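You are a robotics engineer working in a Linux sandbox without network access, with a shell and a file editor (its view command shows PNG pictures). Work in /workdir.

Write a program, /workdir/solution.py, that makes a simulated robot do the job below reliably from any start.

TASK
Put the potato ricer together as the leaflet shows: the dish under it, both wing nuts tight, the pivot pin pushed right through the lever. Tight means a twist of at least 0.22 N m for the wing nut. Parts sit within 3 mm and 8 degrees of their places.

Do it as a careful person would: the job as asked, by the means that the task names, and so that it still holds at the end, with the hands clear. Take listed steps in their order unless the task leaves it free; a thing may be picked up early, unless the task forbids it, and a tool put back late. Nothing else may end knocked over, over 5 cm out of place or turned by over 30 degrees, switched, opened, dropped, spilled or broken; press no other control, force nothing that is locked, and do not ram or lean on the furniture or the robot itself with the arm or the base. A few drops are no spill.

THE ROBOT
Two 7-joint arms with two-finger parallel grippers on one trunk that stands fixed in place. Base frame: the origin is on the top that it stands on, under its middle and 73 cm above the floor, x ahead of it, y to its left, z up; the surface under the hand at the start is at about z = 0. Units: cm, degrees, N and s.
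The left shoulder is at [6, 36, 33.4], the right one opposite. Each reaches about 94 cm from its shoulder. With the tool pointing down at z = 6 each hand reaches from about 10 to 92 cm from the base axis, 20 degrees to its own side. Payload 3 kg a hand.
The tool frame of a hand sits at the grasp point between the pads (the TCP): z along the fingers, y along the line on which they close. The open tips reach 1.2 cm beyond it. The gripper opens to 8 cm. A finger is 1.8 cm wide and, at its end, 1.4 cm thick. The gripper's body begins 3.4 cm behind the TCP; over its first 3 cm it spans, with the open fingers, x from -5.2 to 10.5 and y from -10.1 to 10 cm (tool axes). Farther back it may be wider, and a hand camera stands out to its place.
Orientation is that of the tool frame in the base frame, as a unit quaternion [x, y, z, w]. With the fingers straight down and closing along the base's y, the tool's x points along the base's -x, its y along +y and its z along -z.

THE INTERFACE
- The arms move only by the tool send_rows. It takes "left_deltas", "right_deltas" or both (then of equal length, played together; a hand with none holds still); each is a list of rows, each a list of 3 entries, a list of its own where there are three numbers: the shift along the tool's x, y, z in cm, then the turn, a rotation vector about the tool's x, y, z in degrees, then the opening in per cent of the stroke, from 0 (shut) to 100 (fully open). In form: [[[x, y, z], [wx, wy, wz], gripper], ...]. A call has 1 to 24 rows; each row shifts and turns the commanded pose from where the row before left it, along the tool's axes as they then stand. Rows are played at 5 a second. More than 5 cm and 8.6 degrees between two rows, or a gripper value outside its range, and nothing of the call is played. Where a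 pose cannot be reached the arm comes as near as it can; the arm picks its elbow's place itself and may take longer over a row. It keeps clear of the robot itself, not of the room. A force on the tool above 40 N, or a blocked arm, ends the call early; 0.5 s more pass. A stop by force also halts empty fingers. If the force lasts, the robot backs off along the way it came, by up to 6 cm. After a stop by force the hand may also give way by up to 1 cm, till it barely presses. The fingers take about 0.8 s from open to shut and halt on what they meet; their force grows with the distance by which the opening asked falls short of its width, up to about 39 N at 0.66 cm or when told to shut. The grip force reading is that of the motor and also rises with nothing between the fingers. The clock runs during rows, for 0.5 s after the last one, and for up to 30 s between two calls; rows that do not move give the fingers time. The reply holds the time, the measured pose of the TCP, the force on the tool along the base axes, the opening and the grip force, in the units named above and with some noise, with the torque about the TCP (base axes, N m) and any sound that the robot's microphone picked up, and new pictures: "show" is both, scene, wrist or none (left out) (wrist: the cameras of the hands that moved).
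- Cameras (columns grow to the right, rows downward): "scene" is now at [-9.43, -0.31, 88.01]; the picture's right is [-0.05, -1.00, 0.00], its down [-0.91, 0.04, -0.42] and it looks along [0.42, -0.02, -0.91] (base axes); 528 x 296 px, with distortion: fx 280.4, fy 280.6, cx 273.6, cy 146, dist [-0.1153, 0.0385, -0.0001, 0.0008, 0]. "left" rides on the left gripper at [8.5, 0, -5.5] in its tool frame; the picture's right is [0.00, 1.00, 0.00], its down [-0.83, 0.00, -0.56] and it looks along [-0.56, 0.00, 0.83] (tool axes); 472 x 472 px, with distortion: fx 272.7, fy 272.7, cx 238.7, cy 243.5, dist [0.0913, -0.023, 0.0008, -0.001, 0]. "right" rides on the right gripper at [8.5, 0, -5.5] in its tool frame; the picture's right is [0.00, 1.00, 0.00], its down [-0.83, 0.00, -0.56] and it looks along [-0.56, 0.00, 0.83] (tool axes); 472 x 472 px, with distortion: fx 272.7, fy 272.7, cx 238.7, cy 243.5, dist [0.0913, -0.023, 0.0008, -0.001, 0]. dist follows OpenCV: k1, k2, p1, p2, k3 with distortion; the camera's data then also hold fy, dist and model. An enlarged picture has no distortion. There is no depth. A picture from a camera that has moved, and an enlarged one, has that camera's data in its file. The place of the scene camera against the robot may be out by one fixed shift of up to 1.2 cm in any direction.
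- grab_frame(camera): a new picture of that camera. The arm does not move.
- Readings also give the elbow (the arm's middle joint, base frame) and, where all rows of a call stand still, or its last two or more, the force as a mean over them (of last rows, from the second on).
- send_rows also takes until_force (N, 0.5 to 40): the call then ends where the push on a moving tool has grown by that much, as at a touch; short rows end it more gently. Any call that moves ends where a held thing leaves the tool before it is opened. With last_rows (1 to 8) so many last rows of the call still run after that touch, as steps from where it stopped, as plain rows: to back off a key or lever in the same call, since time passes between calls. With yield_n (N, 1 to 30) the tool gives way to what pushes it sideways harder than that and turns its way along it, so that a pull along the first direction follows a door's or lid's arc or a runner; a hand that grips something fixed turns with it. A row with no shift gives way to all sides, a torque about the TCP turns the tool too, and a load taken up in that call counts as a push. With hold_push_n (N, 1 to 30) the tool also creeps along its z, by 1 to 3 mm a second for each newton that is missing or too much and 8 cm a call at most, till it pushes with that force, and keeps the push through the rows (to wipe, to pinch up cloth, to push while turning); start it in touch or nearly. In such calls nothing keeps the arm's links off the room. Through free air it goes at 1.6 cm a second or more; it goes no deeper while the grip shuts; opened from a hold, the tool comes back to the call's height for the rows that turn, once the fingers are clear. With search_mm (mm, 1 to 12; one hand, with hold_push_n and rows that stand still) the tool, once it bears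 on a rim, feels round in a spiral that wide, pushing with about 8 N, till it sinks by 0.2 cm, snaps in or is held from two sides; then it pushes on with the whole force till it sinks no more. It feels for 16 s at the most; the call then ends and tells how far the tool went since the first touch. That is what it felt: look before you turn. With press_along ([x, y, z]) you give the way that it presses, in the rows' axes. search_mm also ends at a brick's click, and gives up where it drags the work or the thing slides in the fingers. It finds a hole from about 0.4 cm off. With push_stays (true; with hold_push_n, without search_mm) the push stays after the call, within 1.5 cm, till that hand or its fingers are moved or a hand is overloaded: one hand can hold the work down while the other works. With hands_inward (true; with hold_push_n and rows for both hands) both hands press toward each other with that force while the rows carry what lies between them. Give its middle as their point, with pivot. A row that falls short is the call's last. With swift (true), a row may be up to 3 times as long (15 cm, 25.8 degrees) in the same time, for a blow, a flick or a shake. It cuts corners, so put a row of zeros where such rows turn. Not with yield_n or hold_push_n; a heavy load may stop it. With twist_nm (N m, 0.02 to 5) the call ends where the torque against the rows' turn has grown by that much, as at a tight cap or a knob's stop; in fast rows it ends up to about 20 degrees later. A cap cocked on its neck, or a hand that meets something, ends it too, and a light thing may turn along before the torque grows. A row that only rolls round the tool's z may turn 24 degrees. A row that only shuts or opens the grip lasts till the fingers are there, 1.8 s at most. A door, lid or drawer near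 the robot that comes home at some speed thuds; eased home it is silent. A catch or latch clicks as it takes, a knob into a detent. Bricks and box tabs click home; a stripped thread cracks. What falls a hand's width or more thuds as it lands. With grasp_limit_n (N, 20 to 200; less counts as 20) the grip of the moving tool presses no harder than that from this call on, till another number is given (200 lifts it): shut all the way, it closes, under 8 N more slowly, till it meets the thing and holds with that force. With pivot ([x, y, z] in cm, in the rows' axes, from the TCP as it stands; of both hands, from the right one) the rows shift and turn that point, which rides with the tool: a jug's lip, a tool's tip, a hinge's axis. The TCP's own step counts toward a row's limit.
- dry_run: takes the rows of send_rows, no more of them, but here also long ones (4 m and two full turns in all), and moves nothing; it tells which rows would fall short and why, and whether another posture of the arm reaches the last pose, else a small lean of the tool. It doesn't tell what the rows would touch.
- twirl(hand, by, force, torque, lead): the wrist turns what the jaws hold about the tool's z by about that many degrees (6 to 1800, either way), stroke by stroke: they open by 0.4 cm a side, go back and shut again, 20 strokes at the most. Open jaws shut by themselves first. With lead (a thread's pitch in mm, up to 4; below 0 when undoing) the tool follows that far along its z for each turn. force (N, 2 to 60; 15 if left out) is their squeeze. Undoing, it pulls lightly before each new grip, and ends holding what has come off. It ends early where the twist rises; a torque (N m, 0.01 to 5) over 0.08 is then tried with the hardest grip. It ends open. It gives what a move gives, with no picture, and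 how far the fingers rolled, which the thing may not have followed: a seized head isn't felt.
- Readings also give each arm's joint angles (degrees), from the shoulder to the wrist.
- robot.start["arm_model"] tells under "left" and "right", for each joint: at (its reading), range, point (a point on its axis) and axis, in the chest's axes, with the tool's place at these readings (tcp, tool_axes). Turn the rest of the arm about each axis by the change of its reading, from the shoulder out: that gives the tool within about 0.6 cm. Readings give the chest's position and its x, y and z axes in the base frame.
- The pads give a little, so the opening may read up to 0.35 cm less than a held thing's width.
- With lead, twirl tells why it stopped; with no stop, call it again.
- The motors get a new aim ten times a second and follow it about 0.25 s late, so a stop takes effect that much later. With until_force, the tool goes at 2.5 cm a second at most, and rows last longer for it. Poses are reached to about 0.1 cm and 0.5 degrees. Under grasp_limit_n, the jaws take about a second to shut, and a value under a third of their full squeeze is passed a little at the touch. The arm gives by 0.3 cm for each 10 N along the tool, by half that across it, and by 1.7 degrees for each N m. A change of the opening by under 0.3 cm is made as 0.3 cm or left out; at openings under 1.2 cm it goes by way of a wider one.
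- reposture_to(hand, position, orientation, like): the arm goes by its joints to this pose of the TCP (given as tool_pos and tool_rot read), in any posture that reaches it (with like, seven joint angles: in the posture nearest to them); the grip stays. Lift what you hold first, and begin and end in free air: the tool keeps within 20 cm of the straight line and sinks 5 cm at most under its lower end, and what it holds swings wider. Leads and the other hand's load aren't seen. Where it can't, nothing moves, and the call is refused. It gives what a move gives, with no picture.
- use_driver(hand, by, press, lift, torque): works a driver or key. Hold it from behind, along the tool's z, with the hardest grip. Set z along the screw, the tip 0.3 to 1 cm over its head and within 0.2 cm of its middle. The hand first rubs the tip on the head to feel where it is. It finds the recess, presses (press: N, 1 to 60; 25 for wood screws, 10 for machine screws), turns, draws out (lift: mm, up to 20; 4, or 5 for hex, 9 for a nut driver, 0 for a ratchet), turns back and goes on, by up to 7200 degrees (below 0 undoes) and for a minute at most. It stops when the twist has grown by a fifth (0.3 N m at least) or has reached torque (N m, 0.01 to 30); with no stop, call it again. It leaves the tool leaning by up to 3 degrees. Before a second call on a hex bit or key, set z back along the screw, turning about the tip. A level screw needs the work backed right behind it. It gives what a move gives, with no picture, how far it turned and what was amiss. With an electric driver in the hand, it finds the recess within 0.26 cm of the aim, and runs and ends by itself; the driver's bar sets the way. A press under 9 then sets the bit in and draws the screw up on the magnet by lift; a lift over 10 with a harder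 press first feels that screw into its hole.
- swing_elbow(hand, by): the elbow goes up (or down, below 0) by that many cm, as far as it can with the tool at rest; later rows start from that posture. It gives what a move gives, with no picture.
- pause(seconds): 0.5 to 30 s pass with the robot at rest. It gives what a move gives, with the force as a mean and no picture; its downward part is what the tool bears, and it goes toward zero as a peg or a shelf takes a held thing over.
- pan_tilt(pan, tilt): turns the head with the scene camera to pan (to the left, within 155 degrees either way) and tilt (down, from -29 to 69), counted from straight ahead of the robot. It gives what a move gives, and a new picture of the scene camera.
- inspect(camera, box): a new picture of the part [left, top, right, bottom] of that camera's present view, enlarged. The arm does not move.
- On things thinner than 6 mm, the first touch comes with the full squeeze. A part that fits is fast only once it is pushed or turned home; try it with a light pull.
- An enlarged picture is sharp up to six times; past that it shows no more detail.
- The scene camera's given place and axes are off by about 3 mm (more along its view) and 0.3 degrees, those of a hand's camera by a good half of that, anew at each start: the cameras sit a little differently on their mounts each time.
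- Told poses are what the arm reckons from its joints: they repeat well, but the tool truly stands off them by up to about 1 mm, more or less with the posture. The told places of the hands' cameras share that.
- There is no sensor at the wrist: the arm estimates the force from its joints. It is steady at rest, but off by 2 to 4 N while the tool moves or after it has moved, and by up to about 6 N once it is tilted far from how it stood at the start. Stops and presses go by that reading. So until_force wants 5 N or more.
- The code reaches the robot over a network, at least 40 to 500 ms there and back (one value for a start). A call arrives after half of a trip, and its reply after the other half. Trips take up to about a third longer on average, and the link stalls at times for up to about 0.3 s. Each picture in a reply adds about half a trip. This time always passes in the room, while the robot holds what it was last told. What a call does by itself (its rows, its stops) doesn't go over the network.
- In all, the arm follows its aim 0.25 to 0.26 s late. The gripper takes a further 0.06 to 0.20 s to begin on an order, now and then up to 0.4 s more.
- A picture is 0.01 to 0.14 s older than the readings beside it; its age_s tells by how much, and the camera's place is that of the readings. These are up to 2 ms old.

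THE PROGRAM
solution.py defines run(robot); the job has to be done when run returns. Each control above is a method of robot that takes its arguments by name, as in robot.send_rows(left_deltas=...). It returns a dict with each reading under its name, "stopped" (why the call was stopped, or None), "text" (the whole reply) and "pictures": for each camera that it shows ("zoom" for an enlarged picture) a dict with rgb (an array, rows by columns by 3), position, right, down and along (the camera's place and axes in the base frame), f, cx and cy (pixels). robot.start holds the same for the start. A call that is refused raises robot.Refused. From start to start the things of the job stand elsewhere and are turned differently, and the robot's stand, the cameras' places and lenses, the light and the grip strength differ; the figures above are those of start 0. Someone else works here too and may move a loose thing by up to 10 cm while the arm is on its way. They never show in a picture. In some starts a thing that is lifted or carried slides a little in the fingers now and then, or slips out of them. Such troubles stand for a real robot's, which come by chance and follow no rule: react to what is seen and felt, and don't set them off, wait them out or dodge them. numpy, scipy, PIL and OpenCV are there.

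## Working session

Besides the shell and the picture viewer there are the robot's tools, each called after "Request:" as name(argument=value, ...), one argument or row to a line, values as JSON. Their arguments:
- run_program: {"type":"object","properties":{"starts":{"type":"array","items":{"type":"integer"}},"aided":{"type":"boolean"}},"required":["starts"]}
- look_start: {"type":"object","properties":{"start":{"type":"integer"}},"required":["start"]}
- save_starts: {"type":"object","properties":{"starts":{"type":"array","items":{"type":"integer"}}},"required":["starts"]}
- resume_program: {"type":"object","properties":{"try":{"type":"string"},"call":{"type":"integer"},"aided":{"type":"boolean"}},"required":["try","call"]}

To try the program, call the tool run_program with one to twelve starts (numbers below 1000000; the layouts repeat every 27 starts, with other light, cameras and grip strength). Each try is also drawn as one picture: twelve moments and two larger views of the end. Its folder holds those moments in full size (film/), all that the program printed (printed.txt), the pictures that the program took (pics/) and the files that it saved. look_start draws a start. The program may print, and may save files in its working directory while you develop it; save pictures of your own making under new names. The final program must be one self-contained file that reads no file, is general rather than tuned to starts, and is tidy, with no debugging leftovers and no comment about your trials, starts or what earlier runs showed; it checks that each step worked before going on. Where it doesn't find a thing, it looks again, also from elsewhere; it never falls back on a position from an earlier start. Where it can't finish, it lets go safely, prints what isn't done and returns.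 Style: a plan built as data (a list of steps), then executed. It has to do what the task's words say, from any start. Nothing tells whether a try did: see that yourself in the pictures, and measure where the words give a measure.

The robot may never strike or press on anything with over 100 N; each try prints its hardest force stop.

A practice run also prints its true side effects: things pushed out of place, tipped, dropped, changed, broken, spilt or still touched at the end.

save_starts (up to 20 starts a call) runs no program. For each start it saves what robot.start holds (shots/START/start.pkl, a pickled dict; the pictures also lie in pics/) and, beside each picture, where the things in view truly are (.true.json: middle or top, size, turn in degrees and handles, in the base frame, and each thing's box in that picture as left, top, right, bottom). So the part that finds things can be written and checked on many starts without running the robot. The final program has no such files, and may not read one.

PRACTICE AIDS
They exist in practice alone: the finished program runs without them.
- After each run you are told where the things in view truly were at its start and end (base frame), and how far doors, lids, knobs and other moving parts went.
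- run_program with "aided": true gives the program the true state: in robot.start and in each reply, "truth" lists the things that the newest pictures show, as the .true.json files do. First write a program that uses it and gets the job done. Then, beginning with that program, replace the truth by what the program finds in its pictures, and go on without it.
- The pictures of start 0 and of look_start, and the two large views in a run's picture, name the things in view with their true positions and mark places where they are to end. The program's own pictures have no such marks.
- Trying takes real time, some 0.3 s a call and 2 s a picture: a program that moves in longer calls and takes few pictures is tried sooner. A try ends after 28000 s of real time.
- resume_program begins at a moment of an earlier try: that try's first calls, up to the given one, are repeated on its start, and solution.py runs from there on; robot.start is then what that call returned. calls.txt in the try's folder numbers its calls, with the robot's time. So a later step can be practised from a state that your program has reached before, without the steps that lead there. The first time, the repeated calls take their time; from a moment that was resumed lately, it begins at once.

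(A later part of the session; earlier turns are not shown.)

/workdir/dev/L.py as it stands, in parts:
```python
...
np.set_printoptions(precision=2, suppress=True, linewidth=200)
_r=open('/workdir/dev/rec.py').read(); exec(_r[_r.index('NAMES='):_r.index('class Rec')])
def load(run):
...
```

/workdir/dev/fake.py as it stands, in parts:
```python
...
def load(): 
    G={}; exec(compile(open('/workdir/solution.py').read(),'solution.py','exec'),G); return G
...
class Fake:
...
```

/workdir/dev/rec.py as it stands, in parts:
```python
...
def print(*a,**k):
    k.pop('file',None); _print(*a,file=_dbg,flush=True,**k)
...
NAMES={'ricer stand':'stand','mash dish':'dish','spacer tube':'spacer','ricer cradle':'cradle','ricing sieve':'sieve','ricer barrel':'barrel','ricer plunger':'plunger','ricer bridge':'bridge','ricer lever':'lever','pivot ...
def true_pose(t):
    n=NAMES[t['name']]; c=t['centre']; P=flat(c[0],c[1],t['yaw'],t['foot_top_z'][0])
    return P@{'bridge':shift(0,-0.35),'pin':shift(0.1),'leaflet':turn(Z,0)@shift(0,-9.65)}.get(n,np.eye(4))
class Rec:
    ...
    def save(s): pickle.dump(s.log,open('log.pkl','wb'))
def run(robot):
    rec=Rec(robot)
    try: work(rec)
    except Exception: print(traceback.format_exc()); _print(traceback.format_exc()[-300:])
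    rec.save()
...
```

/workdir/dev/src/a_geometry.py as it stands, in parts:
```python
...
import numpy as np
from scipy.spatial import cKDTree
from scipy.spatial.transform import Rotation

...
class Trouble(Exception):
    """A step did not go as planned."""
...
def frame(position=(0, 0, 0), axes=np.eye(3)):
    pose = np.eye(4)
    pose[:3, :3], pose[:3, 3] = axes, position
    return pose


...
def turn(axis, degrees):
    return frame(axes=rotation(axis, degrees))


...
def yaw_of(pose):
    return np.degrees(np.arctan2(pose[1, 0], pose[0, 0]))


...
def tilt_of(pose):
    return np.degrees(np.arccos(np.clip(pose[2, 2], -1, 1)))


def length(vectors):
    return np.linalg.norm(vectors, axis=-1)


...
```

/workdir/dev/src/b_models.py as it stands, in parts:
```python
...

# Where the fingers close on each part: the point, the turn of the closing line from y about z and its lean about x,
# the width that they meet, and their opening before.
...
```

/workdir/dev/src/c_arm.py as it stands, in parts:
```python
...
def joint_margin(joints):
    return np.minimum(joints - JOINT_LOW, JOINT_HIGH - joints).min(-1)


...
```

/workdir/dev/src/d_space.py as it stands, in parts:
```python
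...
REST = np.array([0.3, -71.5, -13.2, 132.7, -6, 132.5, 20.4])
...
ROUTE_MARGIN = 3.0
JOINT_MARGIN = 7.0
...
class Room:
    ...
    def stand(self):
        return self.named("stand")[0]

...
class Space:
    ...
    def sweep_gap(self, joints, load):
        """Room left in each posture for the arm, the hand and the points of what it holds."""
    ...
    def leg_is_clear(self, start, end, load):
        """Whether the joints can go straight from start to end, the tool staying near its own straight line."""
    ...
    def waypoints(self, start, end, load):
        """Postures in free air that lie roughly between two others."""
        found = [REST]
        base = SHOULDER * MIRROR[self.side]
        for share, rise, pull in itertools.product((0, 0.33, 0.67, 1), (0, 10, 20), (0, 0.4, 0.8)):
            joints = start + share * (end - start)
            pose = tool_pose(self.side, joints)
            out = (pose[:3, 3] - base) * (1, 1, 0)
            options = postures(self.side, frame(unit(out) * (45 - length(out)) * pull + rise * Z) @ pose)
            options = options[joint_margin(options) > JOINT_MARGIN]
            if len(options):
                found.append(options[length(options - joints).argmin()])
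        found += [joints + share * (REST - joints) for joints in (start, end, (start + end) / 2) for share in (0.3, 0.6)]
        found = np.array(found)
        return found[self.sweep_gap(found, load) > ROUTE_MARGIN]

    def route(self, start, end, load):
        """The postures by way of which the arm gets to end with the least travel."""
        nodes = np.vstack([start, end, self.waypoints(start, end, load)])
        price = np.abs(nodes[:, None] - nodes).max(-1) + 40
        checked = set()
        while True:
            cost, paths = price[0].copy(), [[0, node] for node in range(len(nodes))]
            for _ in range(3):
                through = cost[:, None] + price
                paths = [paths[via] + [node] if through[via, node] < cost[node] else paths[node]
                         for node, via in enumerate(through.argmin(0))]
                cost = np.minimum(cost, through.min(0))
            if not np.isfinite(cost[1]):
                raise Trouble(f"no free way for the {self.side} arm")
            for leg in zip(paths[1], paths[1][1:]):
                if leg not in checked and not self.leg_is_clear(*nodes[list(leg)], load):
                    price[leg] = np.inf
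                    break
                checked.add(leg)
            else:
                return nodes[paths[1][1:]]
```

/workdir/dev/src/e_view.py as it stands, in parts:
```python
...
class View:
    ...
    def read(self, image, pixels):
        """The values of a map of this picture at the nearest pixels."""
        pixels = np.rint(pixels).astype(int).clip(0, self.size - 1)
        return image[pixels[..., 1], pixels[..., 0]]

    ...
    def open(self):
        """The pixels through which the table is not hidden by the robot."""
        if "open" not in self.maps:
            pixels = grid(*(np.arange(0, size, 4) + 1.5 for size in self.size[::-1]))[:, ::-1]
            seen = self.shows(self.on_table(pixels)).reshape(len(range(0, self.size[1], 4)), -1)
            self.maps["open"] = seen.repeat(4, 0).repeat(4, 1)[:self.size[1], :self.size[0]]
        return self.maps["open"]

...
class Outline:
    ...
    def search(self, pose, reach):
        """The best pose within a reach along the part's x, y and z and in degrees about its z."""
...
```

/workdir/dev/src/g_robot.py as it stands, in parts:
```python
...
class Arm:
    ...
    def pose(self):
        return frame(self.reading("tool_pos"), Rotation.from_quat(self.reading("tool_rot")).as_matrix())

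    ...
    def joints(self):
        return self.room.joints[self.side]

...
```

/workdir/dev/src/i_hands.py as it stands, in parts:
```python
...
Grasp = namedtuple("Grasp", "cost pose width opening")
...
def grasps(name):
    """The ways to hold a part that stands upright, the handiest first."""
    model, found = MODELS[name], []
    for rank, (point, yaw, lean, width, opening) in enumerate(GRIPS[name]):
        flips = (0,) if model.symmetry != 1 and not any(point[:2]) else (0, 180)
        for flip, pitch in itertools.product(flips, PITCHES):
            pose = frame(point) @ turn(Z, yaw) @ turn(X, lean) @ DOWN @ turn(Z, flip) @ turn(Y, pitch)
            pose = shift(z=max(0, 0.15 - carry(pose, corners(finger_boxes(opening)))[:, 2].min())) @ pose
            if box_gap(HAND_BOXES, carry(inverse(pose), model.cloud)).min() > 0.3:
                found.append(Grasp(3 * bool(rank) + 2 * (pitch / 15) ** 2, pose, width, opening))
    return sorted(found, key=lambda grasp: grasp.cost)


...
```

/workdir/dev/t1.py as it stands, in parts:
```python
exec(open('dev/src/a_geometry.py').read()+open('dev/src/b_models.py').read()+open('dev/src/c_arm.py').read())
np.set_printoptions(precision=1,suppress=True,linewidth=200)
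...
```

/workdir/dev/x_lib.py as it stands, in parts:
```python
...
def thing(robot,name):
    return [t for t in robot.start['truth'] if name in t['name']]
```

```bash
cd /workdir; python3 - <<'E'
s=open('dev/rec.py').read()
s=s.replace("def run(robot):\n    rec=Rec(robot)","""REC=[]
def mark(): return '#%d cpu %.0f'%(len(REC[0].log)-1,_time.process_time()) if REC else ''
def note(label,thing,score):
    ts=[t for e in (REC[0].log[-1][2],) for t in e.get('truth') or [] if NAMES.get(t['name'])==thing.name] if REC else []
    if not ts: print('  ',label,thing.name,'%.2f'%score,thing.pose[:3,3],round(yaw_of(thing.pose),1),'tilt %.1f'%tilt_of(thing.pose),mark()); return
    t=min(ts,key=lambda t:length(np.subtract(t['centre'],thing.pose[:3,3]))); P=true_pose(t); sy=thing.model.symmetry
    print('  ',label,thing.name,'%.2f'%score,'err',(thing.pose-P)[:3,3],'yaw %.1f'%((yaw_of(thing.pose)-yaw_of(P)+180/sy)%(360/sy)-180/sy) if sy else '','tilt %.1f/%s'%(tilt_of(thing.pose),t['tilt']),mark())
work=run
def run(robot):
    rec=Rec(robot); REC[:]=[rec]""")
open('dev/rec.py','w').write(s)
E
cat > dev/layouts.py <<'E'
"""collects the first known place of everything, for each layout"""
import glob,json,pickle,re,numpy as np
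L={}
def add(n,t):
    T=L.setdefault(n%27,[]); same=[u for u in T if u['name']==t['name']]
    if len(same)>=(2 if t['name'] in('spacer tube','wing nut') else 1 if 'ricer' in t['name'] or t['name'] in('mash dish','ricing sieve','pivot pin') else 9): return
    if all(np.linalg.norm(np.subtract(u['centre'],t['centre']))>1.5 for u in same): T.append(t)
for f in sorted(glob.glob('/workdir/shots/*/pics/*.true.json')):
    for t in json.load(open(f))['things']: add(int(f.split('/')[3]),t)
for f in sorted(glob.glob('/workdir/runs/0[1-9]*/log.pkl')):
    if int(f.split('/')[3][:3])<18: continue
    for name,kw,e,tag in pickle.load(open(f,'rb')):
        if name=='send_rows' and any(r[2]==0 for k in kw if k.endswith('deltas') for r in kw[k]): break
        for t in e.get('truth') or []: add(int(re.search(r'start(\d+)',f).group(1)),t)
pickle.dump(L,open('/workdir/tmp/layouts.pkl','wb'))
K=['ricer stand','mash dish','spacer tube','ricer cradle','ricing sieve','ricer barrel','ricer plunger','ricer bridge','ricer lever','pivot pin','wing nut','ricer leaflet']
print({n:sum(t['name'] in K for t in T) for n,T in sorted(L.items())})
E
python3 dev/layouts.py
cat > dev/plansim.py <<'E'
"""runs the whole plan on the kinematic stand-in, with perfect sight"""
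import os,sys,io,time,traceback; os.chdir('/workdir/tmp'); os.environ['OMP_NUM_THREADS']=os.environ['OPENBLAS_NUM_THREADS']='1'
exec(open('/workdir/dev/fake.py').read())
from multiprocessing import Pool
LAY=pickle.load(open('layouts.pkl','rb'))
def sim(n):
    G={}; exec(''.join(open(f).read() for f in sorted(glob.glob('/workdir/dev/src/*.py')))+open('/workdir/dev/rec.py').read(),G)
    out=io.StringIO(); G['print']=lambda *a,**k:print(*a,file=out); E=G['Eyes']; A=G['Arm']; F=Fake(G,n)
    def survey(s):
        R=s.room; R.things=[G['Thing'](G['NAMES'][t['name']],G['true_pose'](t)) for t in LAY[n] if t['name'] in G['NAMES']]
        P=[np.array([[-50,0,0.]])]
        for t in LAY[n]:
            if t['name'] not in G['NAMES'] and 'leaflet' not in t['name']:
                P.append(G['carry'](G['flat'](*t['centre'][:2],t['yaw']),G['grid'](*[np.arange(-x/2-1,x/2+1.5) for x in t['size'][:2]],[0])))
        if R.stand.pose[1,3]>0: P.append(G['grid'](np.arange(18,50.),np.arange(-60,-21.),[0]))
        P=np.vstack(P); R.clutter=np.vstack([P+[0,0,h] for h in(7,5,3,1)])
        c=G['grid'](np.arange(-10,76.),np.arange(-90,91.),[0]); R.unusable=np.vstack([P,c[(np.hypot(c[:,0]+1,abs(c[:,1])-35)<13)|(c[:,0]<-8)]])
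    E.survey=survey
    for m in('locate','gauge_hold','gauge_stand','gauge_nut','check_seat'): setattr(E,m,lambda *a:None)
    A.calibrate=lambda s:None
    A.width=property(lambda s:max(s.opening,s.grasp.width if s.grasp else 0))
    roll=A.roll; cnt=[0]
    def r2(s,*a,**k):
        roll(s,*a,**k); cnt[0]+='twist_nm' in k; return cnt[0]%4 in(3,0) and 'twist_nm' in k
    A.roll=r2; t0=time.time()
    try: G['work'](F)
    except Exception: print(traceback.format_exc(),file=out)
    open(f'plan{n}.txt','w').write(out.getvalue()); T=out.getvalue().split('\n')
    return f'{n} cpu {time.time()-t0:.0f} sim {F.t:.0f} '+[l for l in T if l.startswith('site')][0]+' '+' '.join('%s%s%s%s'%(w[1][:3],w[2][0].upper(),w[3].split('.')[0],'' if w[4] in('0.0','None') else '/'+w[4].split('.')[0]) for w in[l.split() for l in T if l.startswith('plan')])+''.join('\n    '+l[:150] for l in T if l.startswith(('Try','Stop')) or 'Error' in l)
if __name__=='__main__':
    for r in Pool(2).imap(sim,list(map(int,sys.argv[1:]))): print(r,flush=True)
E
python3 dev/plansim.py 7 11; tail -5 tmp/plan7.txt
```

```text
{0: 14, 1: 13, 2: 13, 3: 14, 4: 14, 5: 14, 6: 14, 7: 14, 8: 14, 9: 14, 10: 14, 11: 14, 12: 14, 13: 14, 14: 14, 15: 14, 16: 14, 17: 13, 18: 13, 19: 14, 20: 14, 21: 13, 22: 13, 23: 12, 24: 13, 25: 13, 26: 14}
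7 cpu 28 sim 162 site 8.2 [26.18 -2.19] -99 ['dish'] disR13/2 disL11 spaR14/2 spaR15/8 craNinf craL32/8
    Trying again: no free way for the left arm.
    Trying again: no free way for the left arm.
    Trying again: no free way for the left arm.
    Trying again: no free way for the left arm.
    Stopped because no free way for the left arm. Not done: slide the cradle down the posts; put the sieve in the cradle; put the barrel in the sieve; put
11 cpu 22 sim 47 site 10.7 [26.97  1.17] -96 ['lever', 'pin'] levNinf levR26/8 pinNinf pinNinf pinNinf pinNinf pinNinf pinNinf pinNinf pinNinf pinNinf pinNinf pinNinf pinNinf pinNinf pinNinf pinNinf pinNinf pinNinf pinNinf pinNinf pinNinf pinNinf pinNinf pinNinf pinNinf pinNinf pinNinf pinNinf pinNinf pinNinf pinNinf pinNinf pinNinf pinNinf pinNinf pinNinf pinNinf pinNinf pinNinf pinNinf pinNinf
    Trying again: found no place to put the pin down.
    Trying again: found no place to put the pin down.
    Trying again: found no place to put the pin down.
    Trying again: found no place to put the pin down.
    Stopped because found no place to put the pin down. Not done: set the stand within reach; put the dish in its ring; slip on the first spacer; slip on 
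Trying again: no free way for the left arm.
Trying again: no free way for the left arm.
Trying again: no free way for the left arm.
Trying again: no free way for the left arm.
Stopped because no free way for the left arm. Not done: slide the cradle down the posts; put the sieve in the cradle; put the barrel in the sieve; put the plunger in the barrel; put the bridge on the posts; put on the first wing nut; tighten the first wing nut; put on the second wing nut; tighten the second wing nut; lay the lever in the bridge; push the pivot pin through; take the hands away.
```

```bash
cd /workdir; cat > tmp/p1.py <<'E'
import sys; sys.argv=sys.argv[:1]
src=open('/workdir/dev/plansim.py').read().split("if __name__")[0]
src=src.replace("    A.roll=r2;","""    S=G['Space']; rt=S.route
    def r3(s,a,b,load):
        try: return rt(s,a,b,load)
        except G['Trouble']:
            W=s.waypoints(a,b,load); print('start',a.round(),G['tool_pose'](s.side,a)[:3,3],'end',b.round(),G['tool_pose'](s.side,b)[:3,3],'gaps',s.sweep_gap(np.array([a,b]),load),len(W),sum(s.leg_is_clear(a,w,load) for w in W),sum(s.leg_is_clear(w,b,load) for w in W)); print({k:v.round() for k,v in s.room.joints.items()}); raise KeyError
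    S.route=r3
    A.roll=r2;""")
exec(src); print(sim(7)[:200])
E
python3 tmp/p1.py; grep -v '^==' tmp/plan7.txt | head -30 | cut -c1-150
```

```text
start [ -26.   37.   45.  140. -128.   -4. -124.] [37.13  7.7   7.16] end [  8. -15.   2. 148.  29.  66.  45.] [40.77 22.52 25.  ] gaps [ 0.62 13.35] 33 0 30
{'left': array([ -26.,   37.,   45.,  140., -128.,   -4., -124.]), 'right': array([  0., -72., -13., 133.,  -6., 132.,  20.])}
7 cpu 25 sim 158 site 8.2 [26.18 -2.19] -99 ['dish'] disR13/2 disL11 spaR14/2 spaR15/8 craNinf craL32/8
    KeyError
site 8.2 [26.18 -2.19] -99 ['dish']
plan dish right 13.8 2.0
grip dish 0.45 0.1
lower dish [ 0.    0.   -0.25] [0.0, 0.0, 0.0]
aside dish [46. 26.]
site 4.2 [26.18 -2.19] -99 []
grip stand 0.75 0.0
plan dish left 11.5 0.0
grip dish 0.45 0.0
lower dish [ 0.   -0.   -0.25] [0.0, 0.0, 0.0]
plan spacer right 14.1 2.0
grip spacer 2.32 0.1
lower spacer [-0.   -0.   -0.25] [0.0, 0.0, 0.0]
plan spacer right 15.6 8.0
grip spacer 2.32 0.1
lower spacer [-0.   -0.   -0.25] [0.0, 0.0, 0.0]
plan cradle None inf None
plan cradle left 32.8 8.0
grip cradle 1.2 0.0
Traceback (most recent call last):
  File "<string>", line 27, in r3
  File "<string>", line 647, in route
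Trouble: no free way for the left arm

During handling of the above exception, another exception occurred:

Traceback (most recent call last):
  File "<string>", line 32, in sim
  File "<string>", line 1731, in run
  File "<string>", line 1675, in perform
```

```bash
cd /workdir; python3 - <<'E'
s=open('dev/src/b_models.py').read()
a=s.index('# Where the fingers close')
s=s[:a]+'''# Where the fingers close on each part, the best grip first: the turn about z, the point after that turn, the lean
# about x, the width that the fingers meet along y, and their opening before.
GRIPS = {
    "dish": [(0, (0, 4.72, 3.7), -14, 0.45, 2.5)],
    "spacer": [(0, (0, 0, 5.1), 0, 2.32, 4.4)],
    "cradle": [(yaw, (0, 4.1, 1.35), 0, 1.2, 3.2) for yaw in (0, -25, 25, -50, 50)],
    "sieve": [(0, (0, 3.85, 2.1), 0, 0.33, 2.0)],
    "barrel": [(0, (0, 3.5, 5.4), 0, 0.35, 2.0)],
    "plunger": [(0, (0, 0, 10), 0, 1.15, 3.4)],
    "bridge": [(90, (-2.8, 0, 1.35), 0, 2.32, 4.2)] + [(0, (x, 0, 1.35), 0, 2.58, 4.4) for x in (-4.3, 4.3)],
    "nut": [(0, (0, 0, 1.35), 0, 1.8, 4.4), (90, (0, 0, 1.35), 0, 3.6, 5.4)],
    "lever": [(90, (1.0, 0, 1.5), 0, 0.78, 3.0), (90, (-5, 0, 1.5), 0, 2.4, 4.4)],
    "pin": [(0, (1.3, 0, 1.35), 0, 2.0, 4.0), (90, (0, 0.1, 1.35), 0, 4.6, 6.4)],
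}
'''
open('dev/src/b_models.py','w').write(s)
s=open('dev/src/i_hands.py').read()
s=s.replace("for rank, (point, yaw, lean, width, opening)","for rank, (yaw, point, lean, width, opening)")
s=s.replace("pose = frame(point) @ turn(Z, yaw) @ turn(X, lean)","pose = turn(Z, yaw) @ frame(point) @ turn(X, lean)")
s=s.replace("Grasp(3 * bool(rank) + 2","Grasp(5 * bool(rank) + 2")
open('dev/src/i_hands.py','w').write(s)

s=open('dev/src/d_space.py').read()
a=s.index('        found += [joints + share * (REST')
s=s[:a]+'''        found += [joints + share * (REST - joints) for joints in (start, end, (start + end) / 2) for share in (0.3, 0.6)]
        return np.array(found)

    def shortest(self, nodes, load):
        """The way from the first posture to the second, by way of the others, with the least travel; or None."""
        price = np.abs(nodes[:, None] - nodes).max(-1) + 40
        clear = set()
        for _ in range(600):
            before = dijkstra(price, indices=0, return_predecessors=True)[1]
            if before[1] < 0:
                break
            path = [1]
            while path[0]:
                path.insert(0, before[path[0]])
            legs = list(zip(path, path[1:]))
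            for leg in legs[-1:] + legs[:-1]:
                if leg not in clear and not self.leg_is_clear(*nodes[list(leg)], load):
                    price[leg] = np.inf
                    break
                clear.add(leg)
            else:
                return nodes[path[1:]]
        return None

    def route(self, start, end, load):
        """The postures by way of which the arm gets from start to end."""
        chance = np.random.default_rng(int(np.abs(start).sum() * 10))
        usual = self.waypoints(start, end, load)
        for extra in (0, 30, 60, 60):
            strays = [joints + chance.normal(0, spread, (extra, 7)) for joints in (start, end) for spread in (8, 22)]
            nodes = np.vstack([usual] + strays)
            nodes = nodes[(joint_margin(nodes) > JOINT_MARGIN) & (self.sweep_gap(nodes, load) > ROUTE_MARGIN)]
            found = self.shortest(np.vstack([start, end, nodes]), load)
            if found is not None:
                return found
        raise Trouble(f"no free way for the {self.side} arm")
'''
open('dev/src/d_space.py','w').write(s)
s=open('dev/src/a_geometry.py').read().replace('from scipy.spatial import cKDTree\n','from scipy.sparse.csgraph import dijkstra\nfrom scipy.spatial import cKDTree\n'); open('dev/src/a_geometry.py','w').write(s)
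E
time python3 dev/plansim.py 0 3 4 5 6 7 8 9 10 11 12 14 15 16 19 20 26
```

```text
0 cpu 35 sim 97 site 12.6 [ 28.4 -17.6] -37 [] disL11 spaR23/8 spaNinf spaNinf spaNinf spaNinf spaNinf spaNinf spaNinf spaNinf spaNinf spaNinf spaNinf spaNinf spaNinf spaNinf spaNinf spaNinf spaNinf spaNinf spaNinf spaNinf spaNinf spaNinf spaNinf spaNinf spaNinf spaNinf spaNinf spaNinf spaNinf spaNinf spaNinf spaNinf spaNinf spaNinf spaNinf spaNinf spaNinf spaNinf spaNinf spaNinf spaNinf spaNinf spaNinf spaNinf spaNinf
    Trying again: found no place to put the spacer down.
    Trying again: found no place to put the spacer down.
    Trying again: found no place to put the spacer down.
    Trying again: found no place to put the spacer down.
    Stopped because found no place to put the spacer down. Not done: slip on the second spacer; slide the cradle down the posts; put the sieve in the crad
3 cpu 51 sim 182 site 15.9 [31.12 -1.66] -108 ['dish', 'cradle', 'sieve'] craL13/5 disL9 sieL20/8 disR15 spaL17/2 spaNinf spaNinf spaNinf spaNinf spaNinf spaNinf spaNinf spaNinf spaNinf spaNinf spaNinf spaNinf spaNinf spaNinf spaNinf spaNinf spaNinf spaNinf spaNinf spaNinf spaNinf spaNinf spaNinf spaNinf spaNinf spaNinf spaNinf spaNinf spaNinf spaNinf spaNinf spaNinf spaNinf spaNinf spaNinf spaNinf spaNinf spaNinf spaNinf spaNinf spaNinf spaNinf spaNinf spaNinf spaNinf
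    Trying again: found no place to put the spacer down.
    Trying again: found no place to put the spacer down.
    Trying again: found no place to put the spacer down.
    Trying again: found no place to put the spacer down.
    Stopped because found no place to put the spacer down. Not done: slip on the second spacer; slide the cradle down the posts; put the sieve in the crad
4 cpu 43 sim 524 site 19.9 [26.14 13.22] -93 ['bridge', 'pin'] pinR16/5 briR12/2 disL28 spaL28/18 spaL13/2 craL38 sieR28 barR6 pluR7 briR10/2 nutR17/2 nutL14/2 levR32 pinR12
5 cpu 42 sim 475 site 7.7 [31.54 -3.13] -99 ['cradle'] craL9 disL18 spaR12 spaR18/8 craL10 sieR23 barR9/2 pluR11/2 briR65/23 nutR18/2 nutR15/2 levR18/2 pinR29/2
6 cpu 48 sim 483 site 8.0 [31.51 -2.9 ] -106 ['cradle'] craL10/2 disL18 spaR14/2 spaR19/8 craR11 sieR19 barL10 pluR11/2 briR71/23 nutR19/2 nutR14/2 levR18/2 pinR23/2
7 cpu 62 sim 274 site 8.2 [26.18 -2.19] -99 ['dish'] disR13/2 disL11 spaR14/2 spaR15/8 craR37/5 sieL16 barL6 pluL11/2 briNinf briNinf briNinf briNinf briNinf briNinf briNinf briNinf briNinf briNinf briNinf briNinf briNinf briNinf briNinf briNinf briNinf briNinf briNinf briNinf briNinf briNinf briNinf briNinf briNinf briNinf briNinf briNinf briNinf briNinf briNinf briNinf briNinf briNinf briNinf briNinf briNinf briNinf briNinf briNinf briNinf briNinf briNinf briNinf briNinf
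    Trying again: found no place to put the bridge down.
    Trying again: found no place to put the bridge down.
    Trying again: found no place to put the bridge down.
    Trying again: found no place to put the bridge down.
    Stopped because found no place to put the bridge down. Not done: put the bridge on the posts; put on the first wing nut; tighten the first wing nut; p
8 cpu 50 sim 508 site 10.8 [27.5   0.36] -85 ['bridge', 'lever'] briR14 levNinf levNinf levR11/2 disL31/2 spaL22/8 spaL19/2 craL29/5 sieL20 barR11 pluR8 briR13 nutR12/2 nutL11 levL18/2 pinR18
9 cpu 52 sim 474 site 11.1 [25.73 -4.04] -98 ['dish'] disL9/2 disL10 spaR14/2 spaR16/8 craL14 sieL11 barL6 pluL13/2 briR73/23 nutR17/2 nutR24/8 levR28/8 pinR30/2
10 cpu 55 sim 447 site 5.5 [25.65 -3.69] -101 [] disL21 spaR12/2 spaR24/8 craL11 sieL16 barL6 pluL11 briR94/23 nutR35/18 nutR19/8 levR59/5 pinR33/2 pinR34/2 pinR34/2 pinR34/2 pinR34/2
    Trying again: no free way for the right arm.
    Trying again: no free way for the right arm.
    Trying again: no free way for the right arm.
    Trying again: no free way for the right arm.
    Stopped because no free way for the right arm. Not done: push the pivot pin through; take the hands away.
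11 cpu 63 sim 497 site 10.7 [26.97  1.17] -96 ['lever', 'pin'] levNinf levL18/7 pinR28/13 disL47 spaL18/8 spaL10/2 craL14 sieL18 barL8/2 pluL6/2 briR32/2 nutR20/7 nutL12/2 levR20/5
    Trying again: no free way for the right arm.
    Trying again: no free way for the right arm.
    Trying again: no free way for the right arm.
    Trying again: no free way for the right arm.
    Stopped because no free way for the right arm. Not done: lay the lever in the bridge; push the pivot pin through; take the hands away.
12 cpu 54 sim 584 site 12.6 [25.65 -0.14] -85 ['bridge', 'lever'] levL10 briNinf briNinf briNinf briNinf briNinf briR61/2 disL37 spaL20/8 spaL17/8 craL18 sieL20 barL9/2 pluL8/2 briL36 nutR29/7 nutL13/2 levR20 pinNinf pinL42/13 pinR22/2
14 cpu 58 sim 543 site 9.6 [30.22  1.32] -88 ['plunger', 'lever'] levL9 pluR9 disL38/2 spaL14/8 spaL22/8 craL9 sieL18 barL8/2 pluL7 briR27/5 nutR21/8 nutL13/2 levR20 pinNinf pinL19/7 pinR15/2
15 cpu 60 sim 548 site 16.8 [25.48  0.05] -90 ['plunger', 'bridge', 'lever'] levL10 briR15/5 pluR5 disL29/2 spaL17/8 spaL22/8 craL12 sieL18 barL9/2 pluL7/2 briL12/2 nutL34/7 nutL12/2 levR19 pinL30/8
16 cpu 61 sim 300 site 8.8 [ 28.51 -10.53] -87 [] disL18 spaR15/2 spaR18/8 craL10 sieL14 barL8 pluL11/2 briL27/7 nutL36/2
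    Trying again: no free way for the left arm.
    Trying again: no free way for the left arm.
    Trying again: no free way for the left arm.
    Trying again: no free way for the left arm.
    Stopped because no free way for the left arm. Not done: tighten the first wing nut; put on the second wing nut; tighten the second wing nut; lay the l
19 cpu 46 sim 479 site 5.1 [28.49  2.25] -105 ['cradle'] craL8 disL31/8 spaR14/2 spaR16/2 craR12 sieR16 barR8/2 pluR9/2 briR79/23 nutR18/2 nutR18/2 levR14/2 pinR39/2
20 cpu 61 sim 614 site 18.3 [28.33 -1.13] -79 ['plunger', 'bridge', 'lever', 'pin'] levL10 pinR16/5 pluR5 briNinf briNinf briR47/5 briL35/7 disL27/2 spaL16/8 spaL12/2 craL17 sieL22 barR11 pluR8/2 briL49/23 nutR13 nutL11/2 levL23/7 pinL12
    Trying again: no free way for the right arm.
26 cpu 63 sim 307 site 6.9 [26.39  0.33] -93 ['dish'] disR14/2 disL10 spaR14/2 spaR23/2 craNinf craL15/7 craR15 sieR18 barR9/2 pluL14/2 briNinf briNinf briNinf briNinf briNinf briNinf briNinf briNinf briNinf briNinf briNinf briNinf briNinf briNinf briNinf briNinf briNinf briNinf briNinf briNinf briNinf briNinf briNinf briNinf briNinf briNinf briNinf briNinf briNinf briNinf briNinf briNinf briNinf briNinf briNinf briNinf briNinf briNinf briNinf briNinf briNinf briNinf briNinf briNinf briNinf
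    Trying again: found no place to put the bridge down.
    Trying again: found no place to put the bridge down.
    Trying again: found no place to put the bridge down.
    Trying again: found no place to put the bridge down.
    Stopped because found no place to put the bridge down. Not done: put the bridge on the posts; put on the first wing nut; tighten the first wing nut; p
real	7m34.130s
user	14m57.922s
sys	0m0.496s
```

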